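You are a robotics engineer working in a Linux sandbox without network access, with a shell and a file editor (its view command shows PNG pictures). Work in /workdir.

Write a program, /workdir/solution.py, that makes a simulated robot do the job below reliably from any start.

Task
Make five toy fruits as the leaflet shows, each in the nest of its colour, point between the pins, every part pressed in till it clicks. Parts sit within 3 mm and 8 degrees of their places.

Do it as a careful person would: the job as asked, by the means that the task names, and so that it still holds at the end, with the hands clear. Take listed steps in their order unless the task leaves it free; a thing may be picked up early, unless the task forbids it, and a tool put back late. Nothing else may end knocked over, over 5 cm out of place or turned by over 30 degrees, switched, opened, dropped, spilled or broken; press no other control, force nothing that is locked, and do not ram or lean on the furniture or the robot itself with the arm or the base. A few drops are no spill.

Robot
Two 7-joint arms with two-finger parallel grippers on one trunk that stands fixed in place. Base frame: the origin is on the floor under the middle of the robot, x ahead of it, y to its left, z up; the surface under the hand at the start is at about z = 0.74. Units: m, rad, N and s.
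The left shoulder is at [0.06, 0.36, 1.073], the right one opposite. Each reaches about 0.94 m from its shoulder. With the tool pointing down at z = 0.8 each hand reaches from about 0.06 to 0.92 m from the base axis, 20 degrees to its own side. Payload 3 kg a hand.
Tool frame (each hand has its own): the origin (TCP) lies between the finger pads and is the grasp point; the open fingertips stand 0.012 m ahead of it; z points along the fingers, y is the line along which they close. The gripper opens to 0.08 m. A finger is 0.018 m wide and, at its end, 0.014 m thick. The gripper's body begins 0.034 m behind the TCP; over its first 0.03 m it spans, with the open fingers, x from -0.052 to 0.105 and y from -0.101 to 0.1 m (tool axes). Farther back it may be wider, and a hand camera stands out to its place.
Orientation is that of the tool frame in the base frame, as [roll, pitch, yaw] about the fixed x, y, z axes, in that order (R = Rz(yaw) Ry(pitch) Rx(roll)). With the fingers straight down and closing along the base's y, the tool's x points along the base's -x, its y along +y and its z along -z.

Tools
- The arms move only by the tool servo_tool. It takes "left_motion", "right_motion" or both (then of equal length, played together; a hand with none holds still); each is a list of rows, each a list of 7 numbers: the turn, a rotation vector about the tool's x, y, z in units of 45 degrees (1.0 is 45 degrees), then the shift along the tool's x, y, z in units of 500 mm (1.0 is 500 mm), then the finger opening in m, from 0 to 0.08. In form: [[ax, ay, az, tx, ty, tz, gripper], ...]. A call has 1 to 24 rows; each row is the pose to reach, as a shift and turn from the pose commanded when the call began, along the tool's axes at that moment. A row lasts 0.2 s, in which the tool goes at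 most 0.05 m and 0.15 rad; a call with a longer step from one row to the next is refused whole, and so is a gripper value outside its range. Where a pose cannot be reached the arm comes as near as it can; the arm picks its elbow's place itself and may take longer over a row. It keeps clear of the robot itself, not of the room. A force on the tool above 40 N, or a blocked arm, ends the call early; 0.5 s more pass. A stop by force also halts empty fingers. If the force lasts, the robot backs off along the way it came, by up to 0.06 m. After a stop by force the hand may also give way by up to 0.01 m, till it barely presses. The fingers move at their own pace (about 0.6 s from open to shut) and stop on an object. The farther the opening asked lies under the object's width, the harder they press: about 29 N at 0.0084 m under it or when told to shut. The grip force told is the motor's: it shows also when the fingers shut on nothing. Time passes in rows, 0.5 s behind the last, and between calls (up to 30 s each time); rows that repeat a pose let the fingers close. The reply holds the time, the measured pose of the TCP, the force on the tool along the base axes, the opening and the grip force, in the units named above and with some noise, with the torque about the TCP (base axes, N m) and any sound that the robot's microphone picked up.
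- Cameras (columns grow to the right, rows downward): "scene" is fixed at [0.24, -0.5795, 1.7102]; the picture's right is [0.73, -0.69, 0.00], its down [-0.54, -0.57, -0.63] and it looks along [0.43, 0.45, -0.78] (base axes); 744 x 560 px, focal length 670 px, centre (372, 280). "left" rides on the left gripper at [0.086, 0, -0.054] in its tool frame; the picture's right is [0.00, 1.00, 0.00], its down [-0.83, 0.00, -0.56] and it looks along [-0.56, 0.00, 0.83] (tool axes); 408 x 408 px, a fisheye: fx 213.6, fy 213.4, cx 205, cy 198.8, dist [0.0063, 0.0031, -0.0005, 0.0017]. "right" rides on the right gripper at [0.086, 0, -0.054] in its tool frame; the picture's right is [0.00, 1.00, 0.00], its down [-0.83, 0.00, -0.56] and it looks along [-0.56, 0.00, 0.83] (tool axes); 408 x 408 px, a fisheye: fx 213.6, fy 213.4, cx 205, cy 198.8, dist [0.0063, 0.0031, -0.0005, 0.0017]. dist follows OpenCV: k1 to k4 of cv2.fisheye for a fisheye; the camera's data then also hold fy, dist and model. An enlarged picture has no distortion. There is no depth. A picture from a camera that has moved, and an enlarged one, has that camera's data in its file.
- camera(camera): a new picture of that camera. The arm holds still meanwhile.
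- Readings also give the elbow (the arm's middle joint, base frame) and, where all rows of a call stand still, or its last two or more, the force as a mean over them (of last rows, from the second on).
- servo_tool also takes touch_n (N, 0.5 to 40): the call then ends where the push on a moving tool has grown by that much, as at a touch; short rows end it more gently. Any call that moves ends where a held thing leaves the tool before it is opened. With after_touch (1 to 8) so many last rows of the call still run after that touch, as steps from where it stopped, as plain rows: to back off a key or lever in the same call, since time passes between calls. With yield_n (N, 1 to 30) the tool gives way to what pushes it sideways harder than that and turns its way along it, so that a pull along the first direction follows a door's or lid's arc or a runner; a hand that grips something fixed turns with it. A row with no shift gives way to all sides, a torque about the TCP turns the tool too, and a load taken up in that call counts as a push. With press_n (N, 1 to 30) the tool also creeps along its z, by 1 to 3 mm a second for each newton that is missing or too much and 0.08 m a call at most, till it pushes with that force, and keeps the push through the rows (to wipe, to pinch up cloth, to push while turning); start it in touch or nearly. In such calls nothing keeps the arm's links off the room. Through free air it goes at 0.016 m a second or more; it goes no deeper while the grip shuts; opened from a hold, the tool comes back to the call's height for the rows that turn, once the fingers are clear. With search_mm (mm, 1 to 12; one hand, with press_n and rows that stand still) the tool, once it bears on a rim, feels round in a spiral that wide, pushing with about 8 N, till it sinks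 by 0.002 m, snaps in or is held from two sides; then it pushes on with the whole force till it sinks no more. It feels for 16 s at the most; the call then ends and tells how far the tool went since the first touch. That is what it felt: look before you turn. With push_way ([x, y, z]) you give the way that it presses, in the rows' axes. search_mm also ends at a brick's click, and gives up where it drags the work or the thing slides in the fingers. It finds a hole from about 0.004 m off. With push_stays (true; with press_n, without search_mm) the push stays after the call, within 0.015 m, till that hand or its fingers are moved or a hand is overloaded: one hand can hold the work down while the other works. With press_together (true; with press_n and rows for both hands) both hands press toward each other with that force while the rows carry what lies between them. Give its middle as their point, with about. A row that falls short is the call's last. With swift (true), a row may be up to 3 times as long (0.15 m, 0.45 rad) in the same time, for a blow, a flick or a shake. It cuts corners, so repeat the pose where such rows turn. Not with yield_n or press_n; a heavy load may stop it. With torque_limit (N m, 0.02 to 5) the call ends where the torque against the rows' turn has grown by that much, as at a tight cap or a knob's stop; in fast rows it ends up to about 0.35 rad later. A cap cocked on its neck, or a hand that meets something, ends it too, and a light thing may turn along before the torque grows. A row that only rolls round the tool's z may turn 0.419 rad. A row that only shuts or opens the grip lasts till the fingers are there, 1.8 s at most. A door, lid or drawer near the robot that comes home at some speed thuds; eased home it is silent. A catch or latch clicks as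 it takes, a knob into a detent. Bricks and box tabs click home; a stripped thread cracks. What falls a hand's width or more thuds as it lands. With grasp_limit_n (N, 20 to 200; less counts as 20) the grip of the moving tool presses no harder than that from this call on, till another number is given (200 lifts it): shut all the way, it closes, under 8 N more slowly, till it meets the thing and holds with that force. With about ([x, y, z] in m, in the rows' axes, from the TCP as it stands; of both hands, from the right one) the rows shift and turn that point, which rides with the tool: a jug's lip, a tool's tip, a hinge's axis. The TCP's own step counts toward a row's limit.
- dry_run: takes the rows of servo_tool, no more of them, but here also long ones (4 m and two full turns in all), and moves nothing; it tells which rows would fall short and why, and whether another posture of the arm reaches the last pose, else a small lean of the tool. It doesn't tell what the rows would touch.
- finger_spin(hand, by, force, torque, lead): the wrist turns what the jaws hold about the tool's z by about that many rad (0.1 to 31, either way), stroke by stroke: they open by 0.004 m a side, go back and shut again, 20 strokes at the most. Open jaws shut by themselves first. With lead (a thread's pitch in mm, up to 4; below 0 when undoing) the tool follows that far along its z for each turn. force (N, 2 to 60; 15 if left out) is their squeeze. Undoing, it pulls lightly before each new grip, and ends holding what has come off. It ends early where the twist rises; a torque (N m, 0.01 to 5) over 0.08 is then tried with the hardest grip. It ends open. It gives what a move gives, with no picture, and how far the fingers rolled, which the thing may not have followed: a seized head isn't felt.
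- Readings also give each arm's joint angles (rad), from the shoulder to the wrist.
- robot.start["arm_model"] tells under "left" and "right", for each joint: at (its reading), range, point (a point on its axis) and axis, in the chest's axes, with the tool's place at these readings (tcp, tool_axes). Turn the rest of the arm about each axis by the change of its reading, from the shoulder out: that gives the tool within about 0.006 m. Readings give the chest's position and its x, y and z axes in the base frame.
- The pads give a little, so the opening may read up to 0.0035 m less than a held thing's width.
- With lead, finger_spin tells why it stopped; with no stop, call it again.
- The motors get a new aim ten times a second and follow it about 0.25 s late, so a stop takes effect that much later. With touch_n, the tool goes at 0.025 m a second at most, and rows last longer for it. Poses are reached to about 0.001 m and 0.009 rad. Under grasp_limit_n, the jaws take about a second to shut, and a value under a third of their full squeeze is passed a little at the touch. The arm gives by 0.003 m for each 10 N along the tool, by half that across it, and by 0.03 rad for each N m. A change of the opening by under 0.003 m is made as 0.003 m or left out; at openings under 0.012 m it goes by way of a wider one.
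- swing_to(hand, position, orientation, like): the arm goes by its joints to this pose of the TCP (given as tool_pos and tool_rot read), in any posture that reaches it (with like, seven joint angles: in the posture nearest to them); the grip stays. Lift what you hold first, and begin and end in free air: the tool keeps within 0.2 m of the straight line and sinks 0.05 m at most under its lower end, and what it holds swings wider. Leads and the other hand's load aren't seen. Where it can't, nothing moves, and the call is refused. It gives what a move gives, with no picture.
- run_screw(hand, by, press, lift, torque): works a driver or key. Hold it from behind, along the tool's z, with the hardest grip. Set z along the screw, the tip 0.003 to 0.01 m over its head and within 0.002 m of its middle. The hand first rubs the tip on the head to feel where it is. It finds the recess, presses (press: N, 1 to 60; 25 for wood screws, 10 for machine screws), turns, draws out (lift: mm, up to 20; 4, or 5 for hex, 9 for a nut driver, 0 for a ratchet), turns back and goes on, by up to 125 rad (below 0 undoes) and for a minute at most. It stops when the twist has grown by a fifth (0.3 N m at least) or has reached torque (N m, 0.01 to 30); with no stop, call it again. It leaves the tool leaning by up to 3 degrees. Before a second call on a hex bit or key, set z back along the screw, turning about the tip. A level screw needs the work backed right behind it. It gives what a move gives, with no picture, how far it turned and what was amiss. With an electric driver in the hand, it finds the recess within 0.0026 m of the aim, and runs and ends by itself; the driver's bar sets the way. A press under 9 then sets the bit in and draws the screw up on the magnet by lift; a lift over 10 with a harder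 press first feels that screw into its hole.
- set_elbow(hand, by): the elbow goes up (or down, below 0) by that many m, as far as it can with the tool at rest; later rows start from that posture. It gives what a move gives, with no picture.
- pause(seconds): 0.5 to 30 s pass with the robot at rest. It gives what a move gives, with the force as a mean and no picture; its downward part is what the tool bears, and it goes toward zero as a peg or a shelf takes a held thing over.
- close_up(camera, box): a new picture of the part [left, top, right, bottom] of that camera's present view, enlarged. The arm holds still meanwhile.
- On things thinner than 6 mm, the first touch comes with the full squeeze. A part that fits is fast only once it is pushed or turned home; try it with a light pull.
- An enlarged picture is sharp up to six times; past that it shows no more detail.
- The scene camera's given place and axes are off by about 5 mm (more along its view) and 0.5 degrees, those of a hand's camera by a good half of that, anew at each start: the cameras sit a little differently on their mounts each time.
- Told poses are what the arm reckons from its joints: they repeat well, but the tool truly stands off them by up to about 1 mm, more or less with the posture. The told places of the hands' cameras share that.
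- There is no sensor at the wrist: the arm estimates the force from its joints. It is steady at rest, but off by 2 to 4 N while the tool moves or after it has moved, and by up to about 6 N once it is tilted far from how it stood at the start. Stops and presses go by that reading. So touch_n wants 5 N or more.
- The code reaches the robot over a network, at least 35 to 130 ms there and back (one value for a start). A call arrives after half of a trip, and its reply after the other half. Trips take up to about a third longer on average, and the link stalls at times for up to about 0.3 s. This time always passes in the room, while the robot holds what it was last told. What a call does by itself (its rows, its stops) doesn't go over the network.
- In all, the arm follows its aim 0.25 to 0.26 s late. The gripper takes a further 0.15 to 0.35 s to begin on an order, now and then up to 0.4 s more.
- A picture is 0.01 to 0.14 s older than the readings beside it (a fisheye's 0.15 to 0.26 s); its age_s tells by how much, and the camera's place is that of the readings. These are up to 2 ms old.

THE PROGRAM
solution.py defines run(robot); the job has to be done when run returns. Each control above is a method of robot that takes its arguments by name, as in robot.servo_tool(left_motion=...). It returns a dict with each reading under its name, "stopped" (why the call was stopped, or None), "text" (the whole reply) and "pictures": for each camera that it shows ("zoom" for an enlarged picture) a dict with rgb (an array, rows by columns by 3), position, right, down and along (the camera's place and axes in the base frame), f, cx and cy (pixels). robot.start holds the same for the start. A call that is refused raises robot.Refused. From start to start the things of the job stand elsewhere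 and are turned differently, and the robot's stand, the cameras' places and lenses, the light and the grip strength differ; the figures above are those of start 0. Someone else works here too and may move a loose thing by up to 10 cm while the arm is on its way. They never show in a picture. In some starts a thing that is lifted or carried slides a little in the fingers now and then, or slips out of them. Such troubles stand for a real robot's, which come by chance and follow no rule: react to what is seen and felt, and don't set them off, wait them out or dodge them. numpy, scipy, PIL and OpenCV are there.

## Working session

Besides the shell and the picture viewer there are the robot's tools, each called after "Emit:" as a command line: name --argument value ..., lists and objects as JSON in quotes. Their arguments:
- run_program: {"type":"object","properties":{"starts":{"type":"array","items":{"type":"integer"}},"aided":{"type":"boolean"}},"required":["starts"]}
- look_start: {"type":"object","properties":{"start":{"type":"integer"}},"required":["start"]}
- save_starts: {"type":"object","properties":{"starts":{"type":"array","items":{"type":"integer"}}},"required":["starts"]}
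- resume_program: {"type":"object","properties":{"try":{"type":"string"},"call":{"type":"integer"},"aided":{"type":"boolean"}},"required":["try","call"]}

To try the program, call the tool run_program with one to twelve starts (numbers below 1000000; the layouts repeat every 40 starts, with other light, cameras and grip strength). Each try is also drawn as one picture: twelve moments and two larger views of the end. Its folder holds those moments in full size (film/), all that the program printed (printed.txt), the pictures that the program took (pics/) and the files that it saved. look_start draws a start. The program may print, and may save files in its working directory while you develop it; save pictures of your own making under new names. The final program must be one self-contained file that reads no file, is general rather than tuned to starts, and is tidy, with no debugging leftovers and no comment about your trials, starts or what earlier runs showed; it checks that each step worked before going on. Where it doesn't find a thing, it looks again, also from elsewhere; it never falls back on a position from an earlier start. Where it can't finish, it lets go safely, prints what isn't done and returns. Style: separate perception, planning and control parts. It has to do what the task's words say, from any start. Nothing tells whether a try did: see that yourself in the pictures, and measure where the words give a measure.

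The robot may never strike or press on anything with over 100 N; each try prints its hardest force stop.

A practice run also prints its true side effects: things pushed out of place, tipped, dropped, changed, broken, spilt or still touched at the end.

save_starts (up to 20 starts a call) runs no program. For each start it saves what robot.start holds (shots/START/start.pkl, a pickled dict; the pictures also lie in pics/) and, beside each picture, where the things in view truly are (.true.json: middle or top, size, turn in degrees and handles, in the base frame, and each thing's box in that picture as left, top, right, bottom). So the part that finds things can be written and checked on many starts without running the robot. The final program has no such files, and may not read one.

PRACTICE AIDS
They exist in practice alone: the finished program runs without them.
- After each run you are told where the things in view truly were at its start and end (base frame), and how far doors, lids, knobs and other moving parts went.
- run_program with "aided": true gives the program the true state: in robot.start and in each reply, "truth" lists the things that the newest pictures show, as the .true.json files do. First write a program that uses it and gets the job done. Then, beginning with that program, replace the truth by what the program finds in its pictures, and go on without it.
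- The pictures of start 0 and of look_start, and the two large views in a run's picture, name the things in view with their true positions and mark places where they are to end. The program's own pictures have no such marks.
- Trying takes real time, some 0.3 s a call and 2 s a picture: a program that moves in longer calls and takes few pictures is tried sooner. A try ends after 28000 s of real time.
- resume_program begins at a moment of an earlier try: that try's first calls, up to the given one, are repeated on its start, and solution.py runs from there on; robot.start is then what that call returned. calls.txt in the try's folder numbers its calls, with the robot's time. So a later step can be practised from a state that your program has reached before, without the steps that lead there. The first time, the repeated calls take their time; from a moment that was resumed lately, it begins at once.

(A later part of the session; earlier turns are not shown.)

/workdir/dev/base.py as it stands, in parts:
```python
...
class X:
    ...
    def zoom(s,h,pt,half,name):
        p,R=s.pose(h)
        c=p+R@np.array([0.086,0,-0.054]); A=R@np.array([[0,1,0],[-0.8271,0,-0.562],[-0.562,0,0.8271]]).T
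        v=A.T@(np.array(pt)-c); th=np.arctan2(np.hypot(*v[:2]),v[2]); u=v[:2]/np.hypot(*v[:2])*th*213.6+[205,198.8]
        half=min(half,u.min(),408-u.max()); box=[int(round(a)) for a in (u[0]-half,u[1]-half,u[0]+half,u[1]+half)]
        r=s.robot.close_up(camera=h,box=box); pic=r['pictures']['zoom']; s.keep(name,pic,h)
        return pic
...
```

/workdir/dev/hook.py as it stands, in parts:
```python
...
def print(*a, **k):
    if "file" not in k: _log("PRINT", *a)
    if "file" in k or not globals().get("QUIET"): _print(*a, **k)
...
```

View /workdir/runs/088_start27/film.png

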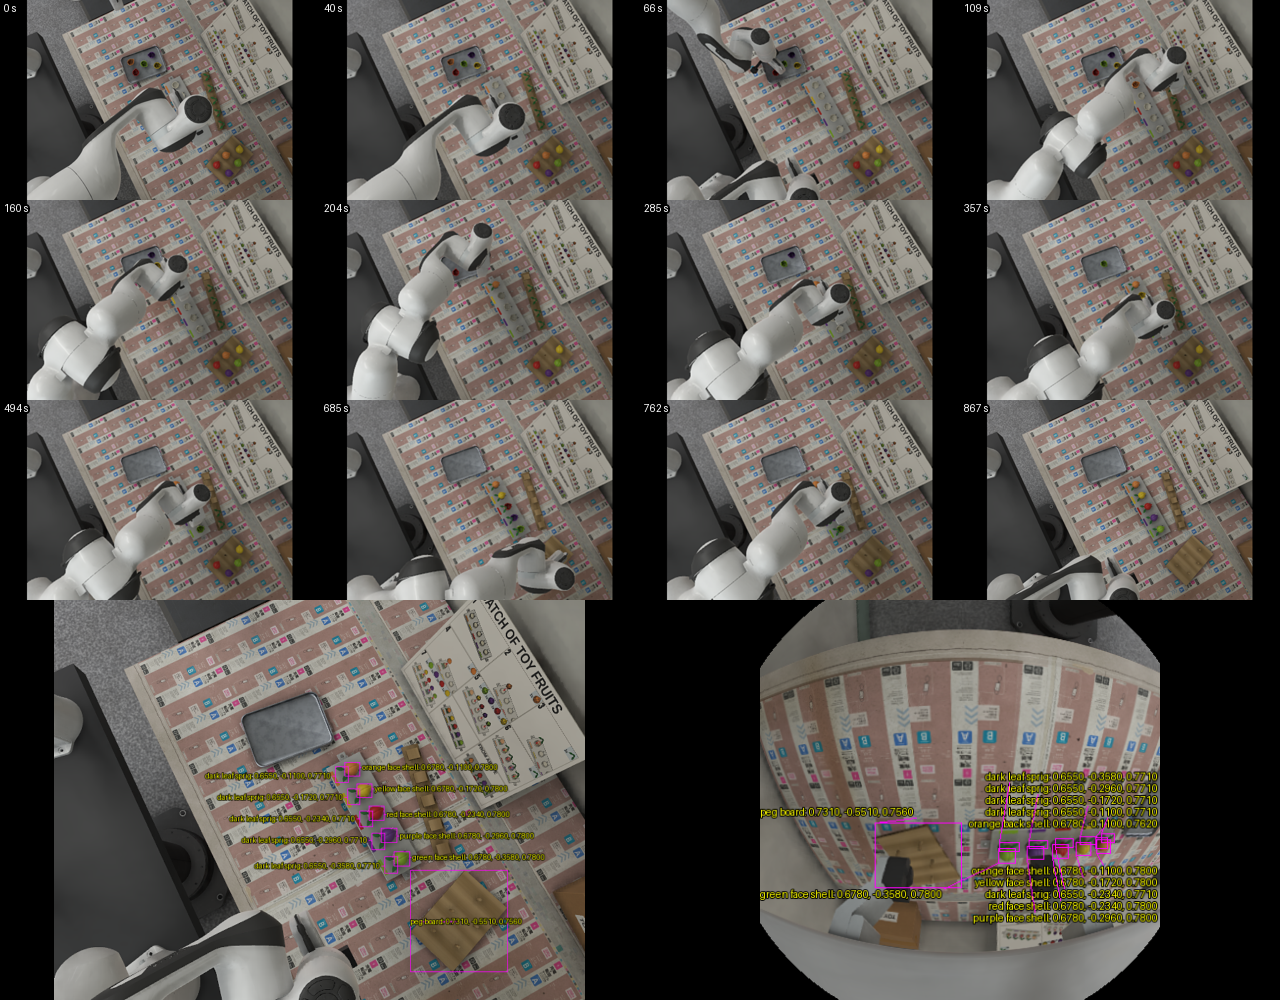

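Emit:
run_program --starts '[30,31,32,33,34,35,36,37,38,39]' --aided false

```text
start 30: the program ran to its end; ended at 816 s after 524 calls; force stops 0; side effects: none; picture: runs/089_start30/film.png
truly, at the start (base frame, m): orange back shell middle [0.675, 0.212, 0.752], turned -62.0 degrees; dark leaf sprig middle [0.709, 0.032, 0.758], turned -77.0 degrees; orange face shell middle [0.536, -0.34, 0.768], turned -125.0 degrees; yellow back shell middle [0.798, 0.151, 0.752], turned -102.0 degrees; dark leaf sprig middle [0.718, -0.028, 0.758], turned -88.0 degrees; yellow face shell middle [0.59, -0.383, 0.768], turned -70.0 degrees; red back shell middle [0.682, 0.152, 0.752], turned -17.0 degrees; dark leaf sprig middle [0.728, -0.091, 0.758], turned -79.0 degrees; red face shell middle [0.475, -0.32, 0.768], turned -95.0 degrees; purple back shell middle [0.783, 0.215, 0.752], turned 73.0 degrees; dark leaf sprig middle [0.738, -0.153, 0.758], turned -73.0 degrees; purple face shell middle [0.468, -0.387, 0.768], turned -155.0 degrees; green back shell middle [0.735, 0.179, 0.752], turned -147.0 degrees; dark leaf sprig middle [0.748, -0.212, 0.758], turned -84.0 degrees; green face shell middle [0.531, -0.403, 0.768], turned -90.0 degrees; sprig rest middle [0.728, -0.09, 0.748], turned -81.0 degrees
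truly, at the end (base frame, m): orange back shell middle [0.628, -0.01, 0.762], turned -90.0 degrees; dark leaf sprig middle [0.605, -0.01, 0.771], turned -90.0 degrees; orange face shell middle [0.628, -0.01, 0.78], turned -89.0 degrees; yellow back shell middle [0.628, -0.072, 0.762], turned -90.0 degrees; dark leaf sprig middle [0.605, -0.072, 0.771], turned -90.0 degrees; yellow face shell middle [0.628, -0.072, 0.78], turned -90.0 degrees; red back shell middle [0.628, -0.134, 0.762], turned -90.0 degrees; dark leaf sprig middle [0.605, -0.134, 0.771], turned -92.0 degrees; red face shell middle [0.628, -0.134, 0.78], turned -90.0 degrees; purple back shell middle [0.628, -0.196, 0.762], turned -90.0 degrees; dark leaf sprig middle [0.605, -0.196, 0.771], turned -89.0 degrees; purple face shell middle [0.628, -0.196, 0.78], turned -90.0 degrees; green back shell middle [0.628, -0.258, 0.762], turned -87.0 degrees; dark leaf sprig middle [0.605, -0.259, 0.771], turned -87.0 degrees; green face shell middle [0.628, -0.258, 0.78], turned -85.0 degrees; peg board middle [0.523, -0.367, 0.756], turned -105.0 degrees
All five fruits are made.

start 31: the program ran to its end; ended at 857 s after 568 calls; force stops 0; side effects: none; picture: runs/089_start31/film.png
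truly, at the start (base frame, m): orange back shell middle [0.522, 0.101, 0.752], turned -39.0 degrees; dark leaf sprig middle [0.741, -0.097, 0.758], turned -93.0 degrees; orange face shell middle [0.586, -0.517, 0.768], turned -115.0 degrees; yellow back shell middle [0.659, 0.094, 0.752], turned -79.0 degrees; dark leaf sprig middle [0.734, -0.157, 0.758], turned -104.0 degrees; yellow face shell middle [0.647, -0.55, 0.768], turned -60.0 degrees; red back shell middle [0.552, 0.048, 0.752], turned 6.0 degrees; dark leaf sprig middle [0.726, -0.22, 0.758], turned -95.0 degrees; red face shell middle [0.522, -0.508, 0.768], turned -85.0 degrees; purple back shell middle [0.62, 0.146, 0.752], turned 96.0 degrees; dark leaf sprig middle [0.718, -0.282, 0.758], turned -89.0 degrees; purple face shell middle [0.528, -0.576, 0.768], turned -145.0 degrees; green back shell middle [0.59, 0.094, 0.752], turned -124.0 degrees; dark leaf sprig middle [0.711, -0.342, 0.758], turned -100.0 degrees; green face shell middle [0.592, -0.58, 0.768], turned -80.0 degrees; small steel tray middle [0.586, 0.095, 0.747], turned 26.0 degrees
truly, at the end (base frame, m): orange back shell middle [0.628, -0.11, 0.762], turned -90.0 degrees; dark leaf sprig middle [0.605, -0.11, 0.771], turned -90.0 degrees; orange face shell middle [0.628, -0.11, 0.78], turned -89.0 degrees; yellow back shell middle [0.628, -0.172, 0.762], turned -90.0 degrees; dark leaf sprig middle [0.605, -0.172, 0.771], turned -91.0 degrees; yellow face shell middle [0.628, -0.172, 0.78], turned -90.0 degrees; red back shell middle [0.628, -0.234, 0.762], turned -90.0 degrees; dark leaf sprig middle [0.605, -0.234, 0.771], turned -90.0 degrees; red face shell middle [0.628, -0.234, 0.78], turned -91.0 degrees; purple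 back shell middle [0.628, -0.296, 0.762], turned -90.0 degrees; dark leaf sprig middle [0.605, -0.296, 0.771], turned -91.0 degrees; purple face shell middle [0.628, -0.296, 0.78], turned -91.0 degrees; green back shell middle [0.628, -0.358, 0.762], turned -90.0 degrees; dark leaf sprig middle [0.605, -0.358, 0.771], turned -90.0 degrees; green face shell middle [0.628, -0.358, 0.78], turned -90.0 degrees; peg board middle [0.578, -0.546, 0.756], turned -95.0 degrees
Trouble: the orange back shell slipped out of the fingers
All five fruits are made.

start 32: the program ran to its end; ended at 897 s after 569 calls; force stops 0; side effects: none; picture: runs/089_start32/film.png
truly, at the start (base frame, m): orange back shell middle [0.658, 0.171, 0.752], turned -74.0 degrees; dark leaf sprig middle [0.841, -0.11, 0.758], turned -91.0 degrees; orange face shell middle [0.664, -0.456, 0.768], turned -117.0 degrees; yellow back shell middle [0.766, 0.086, 0.752], turned -114.0 degrees; dark leaf sprig middle [0.835, -0.171, 0.758], turned -102.0 degrees; yellow face shell middle [0.724, -0.49, 0.768], turned -62.0 degrees; red back shell middle [0.652, 0.111, 0.752], turned -29.0 degrees; dark leaf sprig middle [0.83, -0.234, 0.758], turned -93.0 degrees; red face shell middle [0.601, -0.445, 0.768], turned -87.0 degrees; purple back shell middle [0.764, 0.151, 0.752], turned 61.0 degrees; dark leaf sprig middle [0.824, -0.296, 0.758], turned -87.0 degrees; purple face shell middle [0.604, -0.513, 0.768], turned -147.0 degrees; green back shell middle [0.71, 0.126, 0.752], turned -159.0 degrees; dark leaf sprig middle [0.819, -0.356, 0.758], turned -98.0 degrees; green face shell middle [0.669, -0.519, 0.768], turned -82.0 degrees; small steel tray middle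 [0.707, 0.129, 0.747], turned -9.0 degrees
truly, at the end (base frame, m): orange back shell middle [0.728, -0.06, 0.762], turned -90.0 degrees; dark leaf sprig middle [0.705, -0.06, 0.771], turned -91.0 degrees; orange face shell middle [0.728, -0.06, 0.78], turned -90.0 degrees; yellow back shell middle [0.728, -0.122, 0.762], turned -90.0 degrees; dark leaf sprig middle [0.705, -0.122, 0.771], turned -90.0 degrees; yellow face shell middle [0.728, -0.122, 0.78], turned -90.0 degrees; red back shell middle [0.728, -0.184, 0.762], turned -90.0 degrees; dark leaf sprig middle [0.705, -0.184, 0.771], turned -90.0 degrees; red face shell middle [0.728, -0.184, 0.78], turned -90.0 degrees; purple back shell middle [0.728, -0.246, 0.762], turned -90.0 degrees; dark leaf sprig middle [0.705, -0.246, 0.771], turned -91.0 degrees; green back shell middle [0.728, -0.308, 0.762], turned -89.0 degrees; dark leaf sprig middle [0.705, -0.308, 0.771], turned -90.0 degrees; green face shell middle [0.728, -0.308, 0.78], turned -89.0 degrees; peg board middle [0.656, -0.484, 0.756], turned -97.0 degrees; blender jug middle [0.665, 0.7, 0.776], turned -90.0 degrees
All five fruits are made.

start 33: the program ran to its end; ended at 998 s after 617 calls; force stops 0; side effects: none; picture: runs/089_start33/film.png
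truly, at the start (base frame, m): orange back shell middle [0.651, 0.135, 0.752], turned -67.0 degrees; dark leaf sprig middle [0.73, -0.081, 0.758], turned -90.0 degrees; orange face shell middle [0.566, -0.52, 0.768], turned -109.0 degrees; yellow back shell middle [0.769, 0.065, 0.752], turned -107.0 degrees; dark leaf sprig middle [0.726, -0.141, 0.758], turned -101.0 degrees; yellow face shell middle [0.63, -0.546, 0.768], turned -54.0 degrees; red back shell middle [0.653, 0.074, 0.752], turned -22.0 degrees; dark leaf sprig middle [0.722, -0.205, 0.758], turned -92.0 degrees; red face shell middle [0.502, -0.518, 0.768], turned -79.0 degrees; purple back shell middle [0.759, 0.129, 0.752], turned 68.0 degrees; dark leaf sprig middle [0.717, -0.267, 0.758], turned -86.0 degrees; purple face shell middle [0.514, -0.584, 0.768], turned -139.0 degrees; green back shell middle [0.709, 0.097, 0.752], turned -152.0 degrees; dark leaf sprig middle [0.713, -0.328, 0.758], turned -97.0 degrees; green face shell middle [0.579, -0.582, 0.768], turned -74.0 degrees; sprig rest middle [0.721, -0.204, 0.748], turned -94.0 degrees
truly, at the end (base frame, m): orange back shell middle [0.628, -0.11, 0.762], turned -90.0 degrees; dark leaf sprig middle [0.605, -0.11, 0.771], turned -91.0 degrees; orange face shell middle [0.628, -0.11, 0.78], turned -89.0 degrees; yellow back shell middle [0.628, -0.172, 0.762], turned -90.0 degrees; dark leaf sprig middle [0.605, -0.172, 0.771], turned -91.0 degrees; yellow face shell middle [0.628, -0.172, 0.78], turned -90.0 degrees; dark leaf sprig middle [0.605, -0.234, 0.771], turned -90.0 degrees; red face shell middle [0.628, -0.234, 0.78], turned -90.0 degrees; purple back shell middle [0.628, -0.296, 0.762], turned -90.0 degrees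; dark leaf sprig middle [0.605, -0.296, 0.771], turned -90.0 degrees; purple face shell middle [0.628, -0.296, 0.78], turned -90.0 degrees; green back shell middle [0.628, -0.358, 0.762], turned -89.0 degrees; dark leaf sprig middle [0.605, -0.359, 0.771], turned -87.0 degrees; green face shell middle [0.628, -0.358, 0.78], turned -89.0 degrees; peg board middle [0.561, -0.549, 0.756], turned -89.0 degrees; blender jug middle [0.565, 0.65, 0.776], turned -90.0 degrees
Trouble: the red face shell has shifted in the fingers
Trouble: the green face shell slipped out of the fingers
All five fruits are made.

start 34: the program ran to its end; ended at 873 s after 543 calls; force stops 0; side effects: none; picture: runs/089_start34/film.png
truly, at the start (base frame, m): orange back shell middle [0.493, 0.188, 0.752], turned -37.0 degrees; dark leaf sprig middle [0.737, -0.044, 0.758], turned -77.0 degrees; orange face shell middle [0.753, -0.408, 0.768], turned -116.0 degrees; yellow back shell middle [0.63, 0.186, 0.752], turned -77.0 degrees; dark leaf sprig middle [0.747, -0.103, 0.758], turned -88.0 degrees; yellow face shell middle [0.814, -0.441, 0.768], turned -61.0 degrees; red back shell middle [0.525, 0.137, 0.752], turned 8.0 degrees; dark leaf sprig middle [0.757, -0.166, 0.758], turned -79.0 degrees; red face shell middle [0.69, -0.398, 0.768], turned -86.0 degrees; purple back shell middle [0.589, 0.237, 0.752], turned 98.0 degrees; dark leaf sprig middle [0.767, -0.228, 0.758], turned -73.0 degrees; purple face shell middle [0.694, -0.466, 0.768], turned -146.0 degrees; green back shell middle [0.561, 0.184, 0.752], turned -122.0 degrees; dark leaf sprig middle [0.776, -0.288, 0.758], turned -84.0 degrees; green face shell middle [0.759, -0.471, 0.768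], turned -81.0 degrees; sprig rest middle [0.757, -0.166, 0.748], turned -81.0 degrees
truly, at the end (base frame, m): orange back shell middle [0.628, -0.01, 0.762], turned -90.0 degrees; dark leaf sprig middle [0.605, -0.01, 0.771], turned -90.0 degrees; orange face shell middle [0.628, -0.01, 0.78], turned -90.0 degrees; yellow back shell middle [0.628, -0.072, 0.762], turned -90.0 degrees; dark leaf sprig middle [0.605, -0.072, 0.771], turned -90.0 degrees; yellow face shell middle [0.628, -0.072, 0.78], turned -89.0 degrees; red back shell middle [0.628, -0.134, 0.762], turned -90.0 degrees; dark leaf sprig middle [0.605, -0.134, 0.771], turned -91.0 degrees; red face shell middle [0.628, -0.134, 0.78], turned -91.0 degrees; purple back shell middle [0.628, -0.196, 0.762], turned -90.0 degrees; dark leaf sprig middle [0.605, -0.196, 0.771], turned -91.0 degrees; purple face shell middle [0.628, -0.196, 0.78], turned -92.0 degrees; green back shell middle [0.628, -0.258, 0.762], turned -90.0 degrees; dark leaf sprig middle [0.605, -0.258, 0.771], turned -91.0 degrees; green face shell middle [0.628, -0.258, 0.78], turned -90.0 degrees; small steel tray middle [0.557, 0.185, 0.747], turned 28.0 degrees
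All five fruits are made.

start 35: the program ran to its end; ended at 953 s after 599 calls; force stops 0; side effects: none; picture: runs/089_start35/film.png
truly, at the start (base frame, m): orange back shell middle [0.671, 0.129, 0.752], turned -71.0 degrees; dark leaf sprig middle [0.813, -0.117, 0.758], turned -78.0 degrees; orange face shell middle [0.783, -0.487, 0.768], turned -95.0 degrees; yellow back shell middle [0.783, 0.05, 0.752], turned -111.0 degrees; dark leaf sprig middle [0.822, -0.176, 0.758], turned -89.0 degrees; yellow face shell middle [0.852, -0.497, 0.768], turned -40.0 degrees; red back shell middle [0.668, 0.069, 0.752], turned -26.0 degrees; dark leaf sprig middle [0.831, -0.239, 0.758], turned -80.0 degrees; red face shell middle [0.721, -0.5, 0.768], turned -65.0 degrees; purple back shell middle [0.778, 0.115, 0.752], turned 64.0 degrees; dark leaf sprig middle [0.84, -0.301, 0.758], turned -74.0 degrees; purple face shell middle [0.749, -0.562, 0.768], turned -125.0 degrees; green back shell middle [0.725, 0.087, 0.752], turned -156.0 degrees; dark leaf sprig middle [0.849, -0.361, 0.758], turned -85.0 degrees; green face shell middle [0.811, -0.544, 0.768], turned -60.0 degrees; sprig rest middle [0.831, -0.239, 0.748], turned -82.0 degrees
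truly, at the end (base frame, m): orange back shell middle [0.728, -0.06, 0.762], turned -90.0 degrees; dark leaf sprig middle [0.705, -0.06, 0.771], turned -91.0 degrees; orange face shell middle [0.728, -0.06, 0.78], turned -89.0 degrees; yellow back shell middle [0.728, -0.122, 0.762], turned -90.0 degrees; dark leaf sprig middle [0.705, -0.122, 0.771], turned -90.0 degrees; yellow face shell middle [0.728, -0.122, 0.78], turned -90.0 degrees; red back shell middle [0.728, -0.184, 0.762], turned -90.0 degrees; dark leaf sprig middle [0.705, -0.185, 0.771], turned -88.0 degrees; red face shell middle [0.728, -0.184, 0.78], turned -90.0 degrees; purple back shell middle [0.728, -0.246, 0.762], turned -90.0 degrees; dark leaf sprig middle [0.705, -0.246, 0.771], turned -90.0 degrees; purple face shell middle [0.728, -0.246, 0.78], turned -90.0 degrees; green back shell middle [0.728, -0.308, 0.762], turned -90.0 degrees; dark leaf sprig middle [0.705, -0.308, 0.771], turned -91.0 degrees; green face shell middle [0.728, -0.308, 0.78], turned -90.0 degrees; blender jug middle [0.665, 0.7, 0.776], turned -90.0 degrees
Trouble: the green back shell has shifted in the fingers
All five fruits are made.

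start 36: the program ran to its end; ended at 1089 s after 648 calls; force stops 0; side effects: none; picture: runs/089_start36/film.png
truly, at the start (base frame, m): orange back shell middle [0.742, 0.264, 0.752], turned -48.0 degrees; dark leaf sprig middle [0.835, 0.025, 0.758], turned -91.0 degrees; orange face shell middle [0.79, -0.39, 0.768], turned -122.0 degrees; yellow back shell middle [0.876, 0.237, 0.752], turned -88.0 degrees; dark leaf sprig middle [0.83, -0.035, 0.758], turned -102.0 degrees; yellow face shell middle [0.847, -0.43, 0.768], turned -67.0 degrees; red back shell middle [0.764, 0.208, 0.752], turned -3.0 degrees; dark leaf sprig middle [0.824, -0.098, 0.758], turned -93.0 degrees; red face shell middle [0.729, -0.373, 0.768], turned -92.0 degrees; purple back shell middle [0.846, 0.294, 0.752], turned 87.0 degrees; dark leaf sprig middle [0.819, -0.161, 0.758], turned -87.0 degrees; purple face shell middle [0.725, -0.441, 0.768], turned -152.0 degrees; green back shell middle [0.808, 0.247, 0.752], turned -133.0 degrees; dark leaf sprig middle [0.813, -0.221, 0.758], turned -98.0 degrees; green face shell middle [0.789, -0.453, 0.768], turned -87.0 degrees; sprig rest middle [0.824, -0.098, 0.748], turned -95.0 degrees
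truly, at the end (base frame, m): orange back shell middle [0.728, 0.04, 0.762], turned -90.0 degrees; dark leaf sprig middle [0.705, 0.04, 0.771], turned -90.0 degrees; orange face shell middle [0.728, 0.04, 0.78], turned -89.0 degrees; yellow back shell middle [0.728, -0.022, 0.762], turned -90.0 degrees; dark leaf sprig middle [0.705, -0.022, 0.771], turned -91.0 degrees; yellow face shell middle [0.728, -0.022, 0.78], turned -87.0 degrees; red back shell middle [0.728, -0.084, 0.762], turned -90.0 degrees; dark leaf sprig middle [0.705, -0.084, 0.771], turned -91.0 degrees; red face shell middle [0.728, -0.084, 0.78], turned -90.0 degrees; purple back shell middle [0.728, -0.146, 0.762], turned -90.0 degrees; dark leaf sprig middle [0.705, -0.146, 0.771], turned -89.0 degrees; purple face shell middle [0.728, -0.146, 0.78], turned -91.0 degrees; green back shell middle [0.728, -0.208, 0.762], turned -90.0 degrees; dark leaf sprig middle [0.705, -0.208, 0.771], turned -88.0 degrees; green face shell middle [0.728, -0.208, 0.78], turned -90.0 degrees; peg board middle [0.779, -0.417, 0.756], turned -102.0 degrees
All five fruits are made.

start 37: the program ran to its end; ended at 971 s after 610 calls; force stops 0; side effects: none; picture: runs/089_start37/film.png
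truly, at the start (base frame, m): orange back shell middle [0.581, 0.133, 0.752], turned -63.0 degrees; dark leaf sprig middle [0.814, -0.101, 0.758], turned -87.0 degrees; orange face shell middle [0.639, -0.491, 0.768], turned -134.0 degrees; yellow back shell middle [0.704, 0.072, 0.752], turned -103.0 degrees; dark leaf sprig middle [0.813, -0.162, 0.758], turned -98.0 degrees; yellow face shell middle [0.686, -0.541, 0.768], turned -79.0 degrees; red back shell middle [0.588, 0.073, 0.752], turned -18.0 degrees; dark leaf sprig middle [0.812, -0.225, 0.758], turned -89.0 degrees; red face shell middle [0.582, -0.462, 0.768], turned -104.0 degrees; purple back shell middle [0.689, 0.136, 0.752], turned 72.0 degrees; dark leaf sprig middle [0.81, -0.288, 0.758], turned -83.0 degrees; purple face shell middle [0.565, -0.528, 0.768], turned -164.0 degrees; green back shell middle [0.641, 0.1, 0.752], turned -148.0 degrees; dark leaf sprig middle [0.809, -0.348, 0.758], turned -94.0 degrees; green face shell middle [0.625, -0.553, 0.768], turned -99.0 degrees; small steel tray middle [0.637, 0.102, 0.747], turned 2.0 degrees
truly, at the end (base frame, m): orange back shell middle [0.678, -0.06, 0.762], turned -90.0 degrees; dark leaf sprig middle [0.655, -0.06, 0.771], turned -89.0 degrees; orange face shell middle [0.678, -0.06, 0.78], turned -90.0 degrees; dark leaf sprig middle [0.655, -0.122, 0.771], turned -91.0 degrees; yellow face shell middle [0.678, -0.122, 0.78], turned -90.0 degrees; red back shell middle [0.678, -0.184, 0.762], turned -90.0 degrees; dark leaf sprig middle [0.655, -0.184, 0.771], turned -90.0 degrees; red face shell middle [0.678, -0.184, 0.78], turned -91.0 degrees; purple back shell middle [0.678, -0.246, 0.762], turned -90.0 degrees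; dark leaf sprig middle [0.655, -0.246, 0.771], turned -89.0 degrees; purple face shell middle [0.678, -0.246, 0.78], turned -90.0 degrees; green back shell middle [0.678, -0.308, 0.762], turned -90.0 degrees; dark leaf sprig middle [0.655, -0.308, 0.771], turned -90.0 degrees; green face shell middle [0.678, -0.308, 0.78], turned -89.0 degrees; peg board middle [0.623, -0.515, 0.756], turned -114.0 degrees; blender jug middle [0.615, 0.7, 0.776], turned -90.0 degrees
Trouble: the sprig slipped out of the fingers
All five fruits are made.

start 38: the program ran to its end; ended at 1278 s after 732 calls; force stops 1, the hardest at 40 N; side effects: none; picture: runs/089_start38/film.png
truly, at the start (base frame, m): orange back shell middle [0.497, 0.255, 0.752], turned -58.0 degrees; dark leaf sprig middle [0.722, 0.139, 0.758], turned -87.0 degrees; orange face shell middle [0.628, -0.344, 0.768], turned -123.0 degrees; yellow back shell middle [0.625, 0.205, 0.752], turned -98.0 degrees; dark leaf sprig middle [0.721, 0.078, 0.758], turned -98.0 degrees; yellow face shell middle [0.684, -0.385, 0.768], turned -68.0 degrees; red back shell middle [0.509, 0.196, 0.752], turned -13.0 degrees; dark leaf sprig middle [0.72, 0.015, 0.758], turned -89.0 degrees; red face shell middle [0.567, -0.326, 0.768], turned -93.0 degrees; purple back shell middle [0.605, 0.267, 0.752], turned 77.0 degrees; dark leaf sprig middle [0.718, -0.048, 0.758], turned -83.0 degrees; purple face shell middle [0.562, -0.394, 0.768], turned -153.0 degrees; green back shell middle [0.56, 0.227, 0.752], turned -143.0 degrees; dark leaf sprig middle [0.717, -0.108, 0.758], turned -94.0 degrees; green face shell middle [0.625, -0.407, 0.768], turned -88.0 degrees; small steel tray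 middle [0.556, 0.229, 0.747], turned 7.0 degrees
truly, at the end (base frame, m): orange back shell middle [0.628, 0.09, 0.762], turned -90.0 degrees; dark leaf sprig middle [0.605, 0.09, 0.771], turned -89.0 degrees; orange face shell middle [0.628, 0.09, 0.78], turned -89.0 degrees; yellow back shell middle [0.628, 0.028, 0.762], turned -90.0 degrees; dark leaf sprig middle [0.605, 0.028, 0.771], turned -89.0 degrees; yellow face shell middle [0.628, 0.028, 0.78], turned -90.0 degrees; red back shell middle [0.628, -0.034, 0.762], turned -90.0 degrees; dark leaf sprig middle [0.605, -0.034, 0.771], turned -89.0 degrees; red face shell middle [0.628, -0.034, 0.78], turned -90.0 degrees; purple back shell middle [0.628, -0.096, 0.762], turned -90.0 degrees; dark leaf sprig middle [0.605, -0.096, 0.771], turned -89.0 degrees; purple face shell middle [0.628, -0.096, 0.78], turned -90.0 degrees; green back shell middle [0.628, -0.158, 0.762], turned -90.0 degrees; dark leaf sprig middle [0.605, -0.158, 0.771], turned -90.0 degrees; green face shell middle [0.628, -0.158, 0.78], turned -89.0 degrees; peg board middle [0.616, -0.371, 0.756], turned -103.0 degrees
Trouble: the fingers missed the sprig
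All five fruits are made.

start 39: the program ran to its end; ended at 757 s after 510 calls; force stops 0; side effects: none; picture: runs/089_start39/film.png
truly, at the start (base frame, m): orange back shell middle [0.622, 0.3, 0.752], turned -68.0 degrees; dark leaf sprig middle [0.783, 0.111, 0.758], turned -83.0 degrees; orange face shell middle [0.733, -0.331, 0.768], turned -132.0 degrees; yellow back shell middle [0.738, 0.227, 0.752], turned -108.0 degrees; dark leaf sprig middle [0.786, 0.051, 0.758], turned -94.0 degrees; yellow face shell middle [0.782, -0.38, 0.768], turned -77.0 degrees; red back shell middle [0.622, 0.24, 0.752], turned -23.0 degrees; dark leaf sprig middle [0.788, -0.012, 0.758], turned -85.0 degrees; red face shell middle [0.676, -0.303, 0.768], turned -102.0 degrees; purple back shell middle [0.729, 0.292, 0.752], turned 67.0 degrees; dark leaf sprig middle [0.791, -0.075, 0.758], turned -79.0 degrees; purple face shell middle [0.66, -0.369, 0.768], turned -162.0 degrees; green back shell middle [0.678, 0.261, 0.752], turned -153.0 degrees; dark leaf sprig middle [0.794, -0.136, 0.758], turned -90.0 degrees; green face shell middle [0.721, -0.393, 0.768], turned -97.0 degrees; small steel tray middle [0.675, 0.264, 0.747], turned -3.0 degrees
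truly, at the end (base frame, m): orange back shell middle [0.678, 0.09, 0.762], turned -89.0 degrees; dark leaf sprig middle [0.655, 0.09, 0.771], turned -90.0 degrees; orange face shell middle [0.678, 0.09, 0.78], turned -90.0 degrees; yellow back shell middle [0.678, 0.028, 0.762], turned -90.0 degrees; dark leaf sprig middle [0.655, 0.028, 0.771], turned -89.0 degrees; yellow face shell middle [0.678, 0.028, 0.78], turned -90.0 degrees; red back shell middle [0.678, -0.034, 0.762], turned -90.0 degrees; dark leaf sprig middle [0.655, -0.034, 0.771], turned -90.0 degrees; red face shell middle [0.678, -0.034, 0.78], turned -90.0 degrees; purple back shell middle [0.678, -0.096, 0.762], turned -90.0 degrees; dark leaf sprig middle [0.655, -0.096, 0.771], turned -91.0 degrees; purple face shell middle [0.678, -0.096, 0.78], turned -91.0 degrees; green back shell middle [0.678, -0.158, 0.762], turned -90.0 degrees; dark leaf sprig middle [0.655, -0.158, 0.771], turned -92.0 degrees; green face shell middle [0.678, -0.158, 0.78], turned -90.0 degrees; peg board middle [0.718, -0.356, 0.756], turned -112.0 degrees
All five fruits are made.
```

```bash
cd /workdir && md5sum solution.py solution_candidate1.py runs/089_start3[0-9]/solution.py | awk '{print $1}' | sort | uniq -c; python3 - <<'EOF'
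import glob, cv2, numpy as np, re, os
rows=[]
for s in (32,33,37):
    z=sorted(glob.glob(f'/workdir/runs/089_start{s}/pics/*zoom.png'), key=lambda p:int(os.path.basename(p).split('_')[0]))
    last=sorted(glob.glob(f'/workdir/runs/089_start{s}/film/*.png'))[-1]
    tiles=[]
    for p in z[-7:-3]+[last]:
        im=cv2.imread(p); h=300; im=cv2.resize(im,(400 if p==last else 300,h),interpolation=cv2.INTER_AREA)
        cv2.putText(im,f'{s} {os.path.basename(p)}',(3,14),0,0.5,(0,255,255),1); tiles.append(im)
    rows.append(np.hstack(tiles))
cv2.imwrite('/tmp/chk.png',np.vstack(rows))
EOF
cat runs/089_start38/printed.txt; grep -vE "s (servo_tool|close_up|camera)$" runs/089_start38/calls.txt | head -20
```

```text
     12 7888315e09773e1f2d3b8faa70611d2d
Trouble: the fingers missed the sprig
All five fruits are made.
320 530.8 s pause
324 547.0 s swing_to
435 775.4 s swing_to
438 783.4 s swing_to
452 811.4 s swing_to
456 820.4 s swing_to
```

View /workdir/runs/089_start32/film.png

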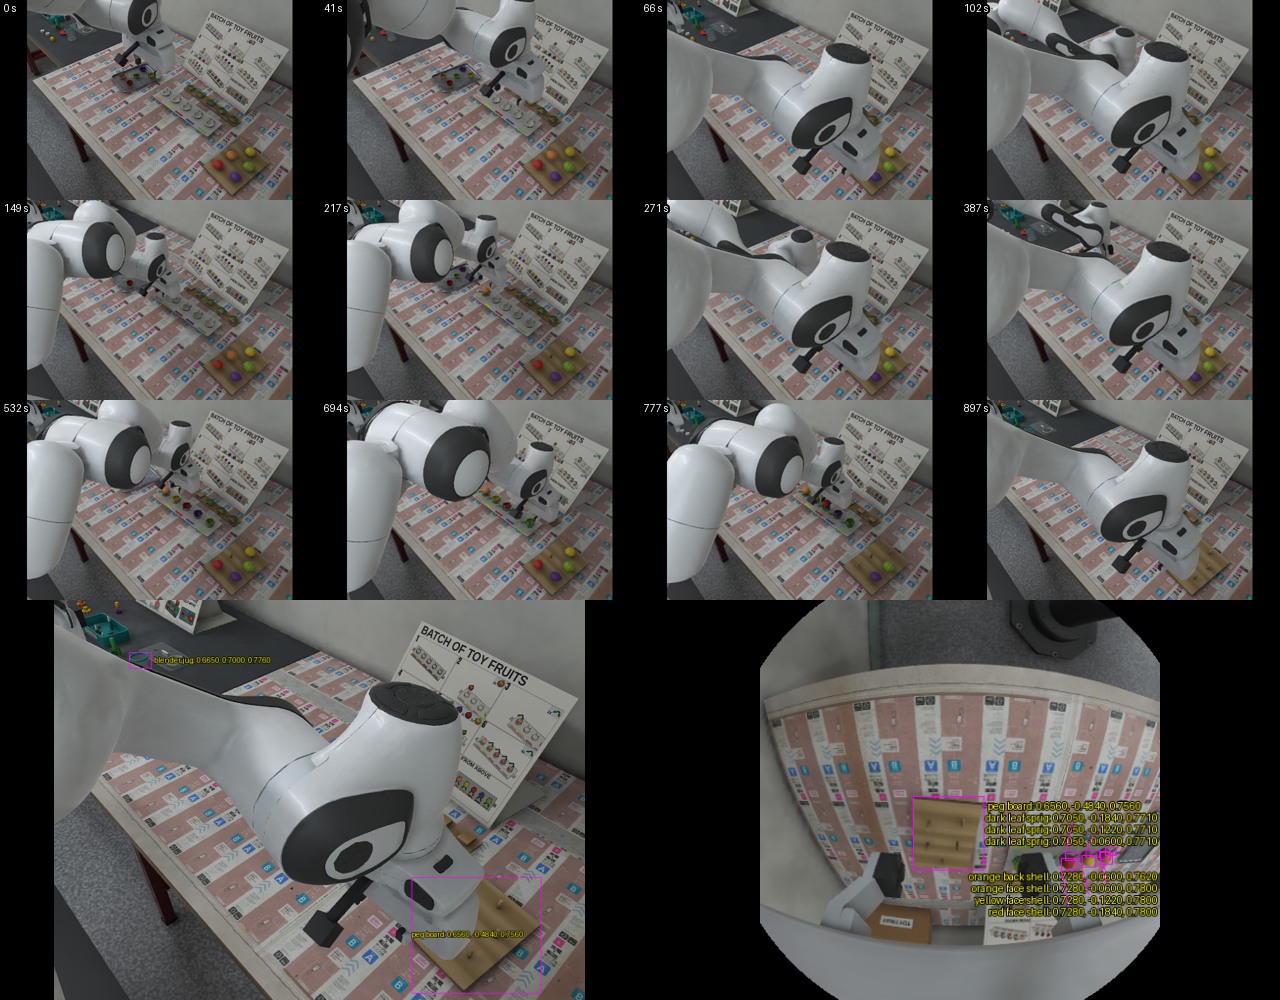

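View /workdir/runs/089_start38/film.png

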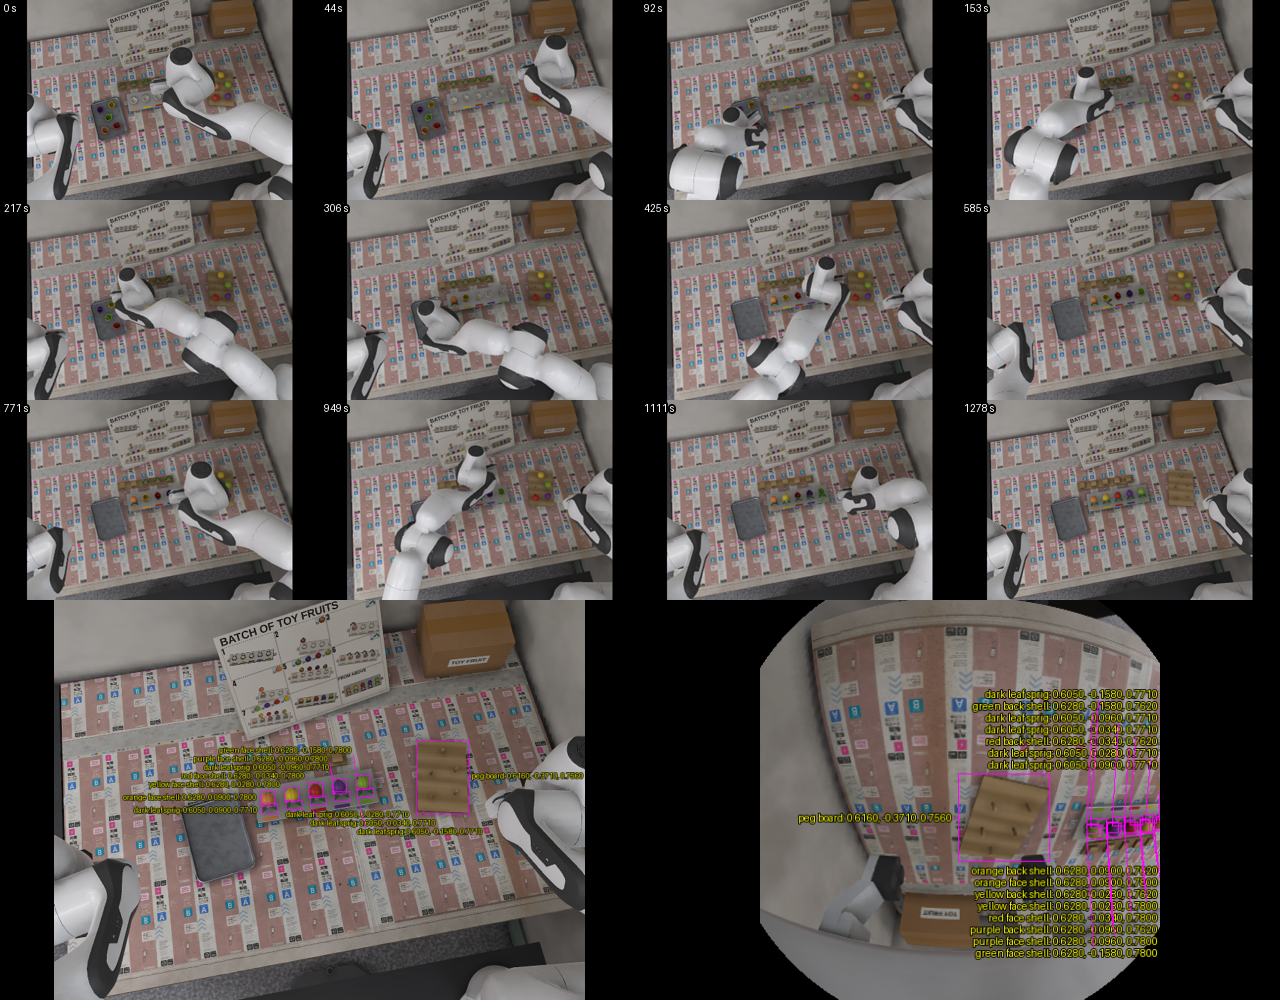

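View /tmp/chk.png

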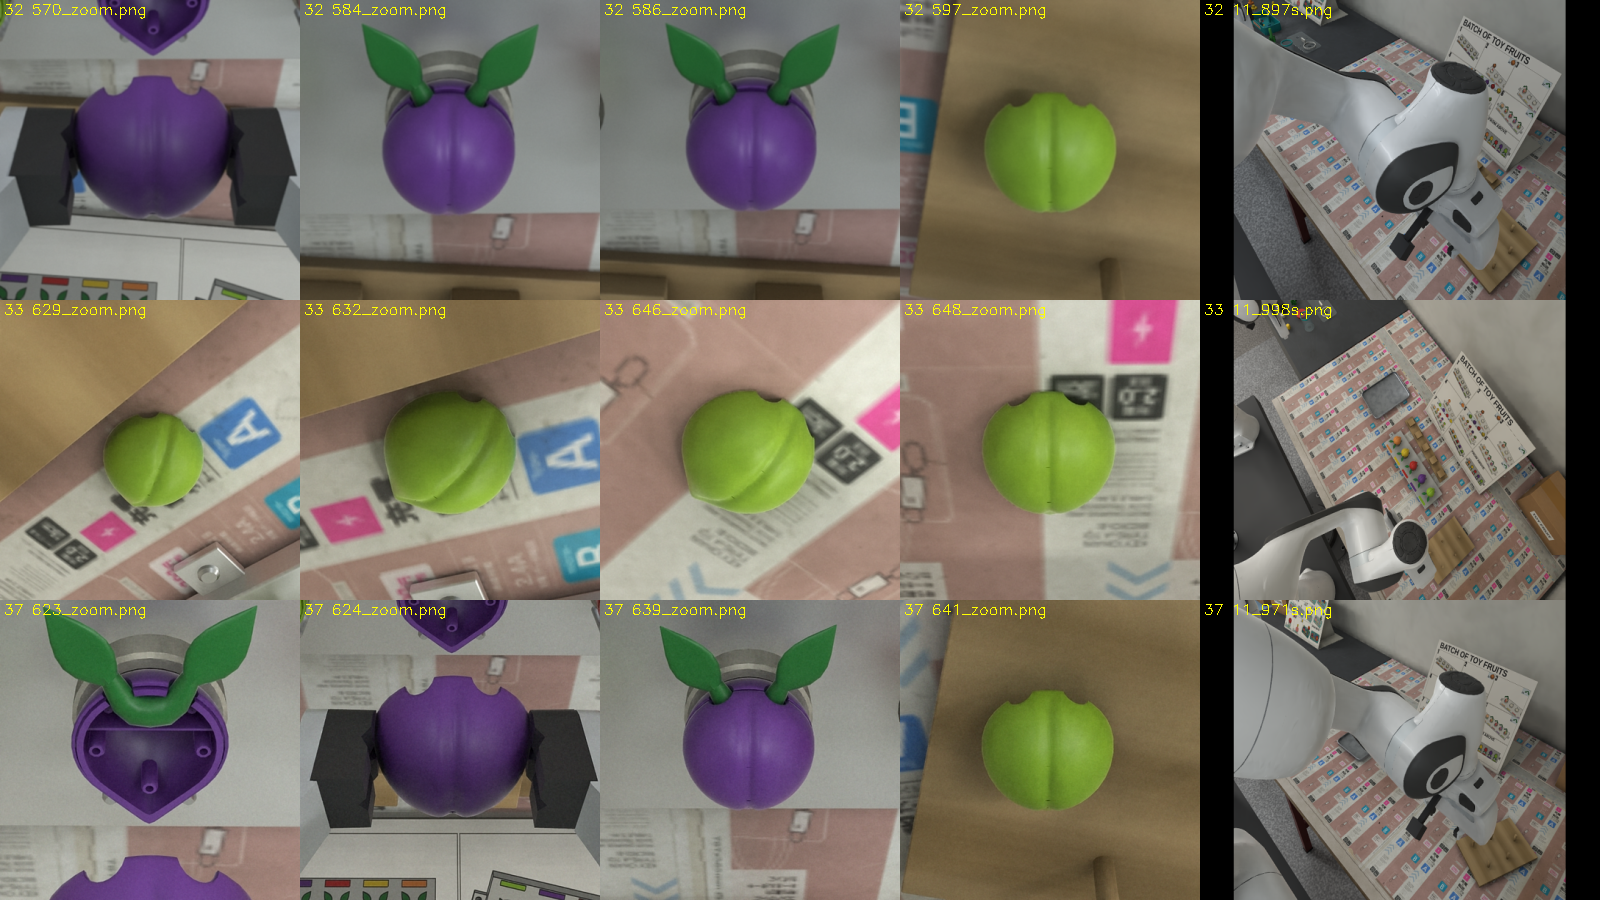

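```bash
cd /workdir && python3 - <<'EOF'
import glob, cv2, numpy as np, os
z=sorted(glob.glob('/workdir/runs/089_start38/pics/*zoom.png'), key=lambda p:int(os.path.basename(p).split('_')[0]))
n=[int(os.path.basename(p).split('_')[0]) for p in z]
sel=[p for p,k in zip(z,n) if 330<=k<=530]
print(len(sel),[os.path.basename(p)[:3] for p in sel])
sel=sel[::max(1,len(sel)//28)][:32]
t=[]
for p in sel:
    im=cv2.resize(cv2.imread(p),(200,200),interpolation=cv2.INTER_AREA); cv2.putText(im,os.path.basename(p)[:3],(3,14),0,0.5,(0,255,255),1); t.append(im)
while len(t)%8: t.append(np.zeros((200,200,3),np.uint8))
cv2.imwrite('/tmp/m38.png',np.vstack([np.hstack(t[i:i+8]) for i in range(0,len(t),8)]))
EOF
```

```text
45 ['339', '346', '348', '350', '353', '371', '376', '378', '380', '398', '401', '404', '411', '412', '413', '414', '415', '416', '417', '418', '419', '420', '421', '423', '424', '425', '429', '430', '431', '432', '433', '434', '435', '439', '441', '443', '460', '464', '467', '471', '489', '512', '514', '523', '524']
```

View /tmp/m38.png

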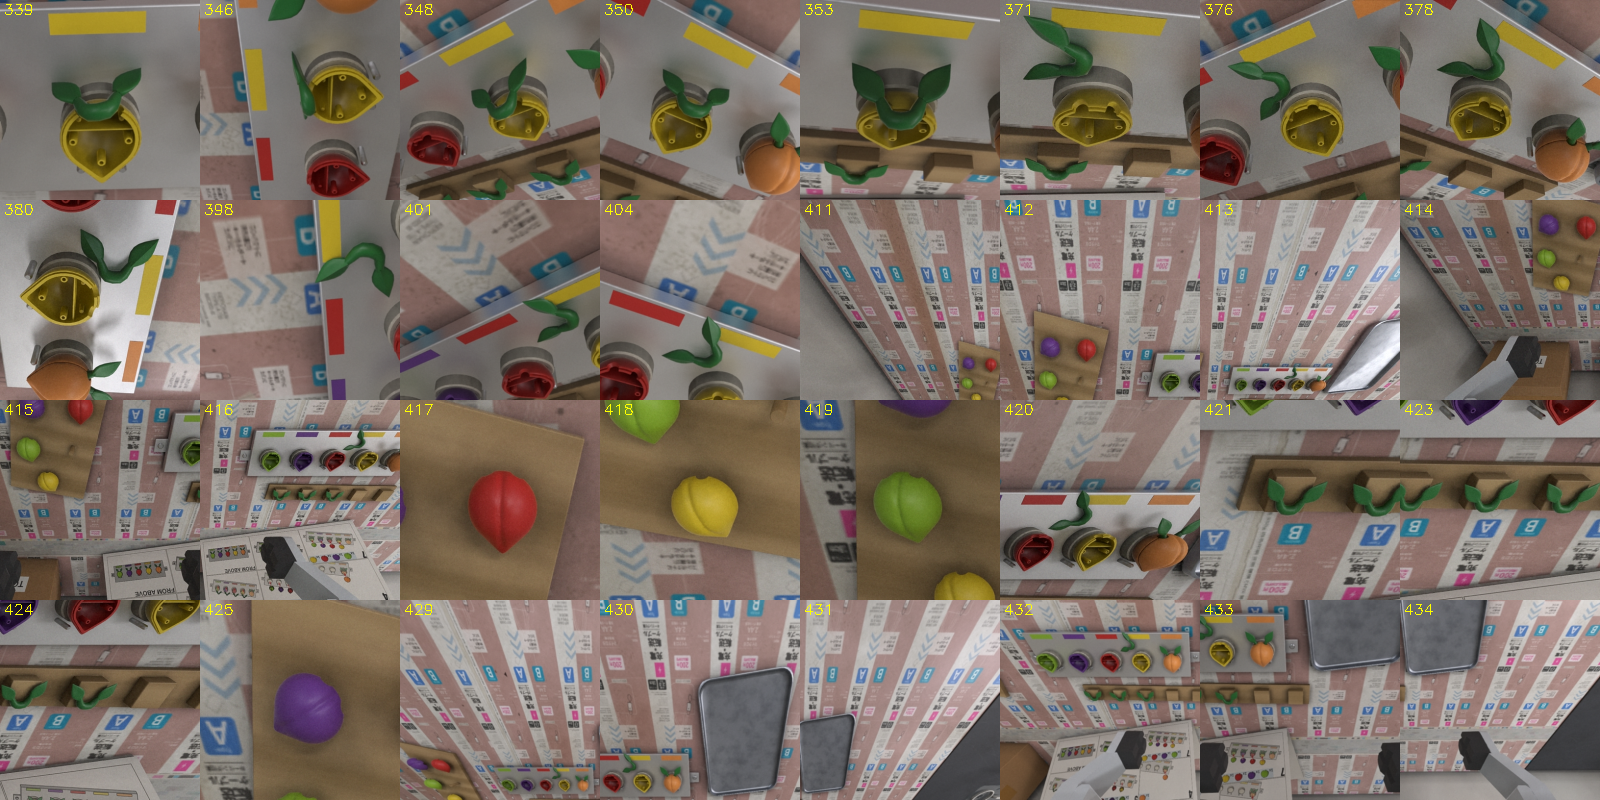

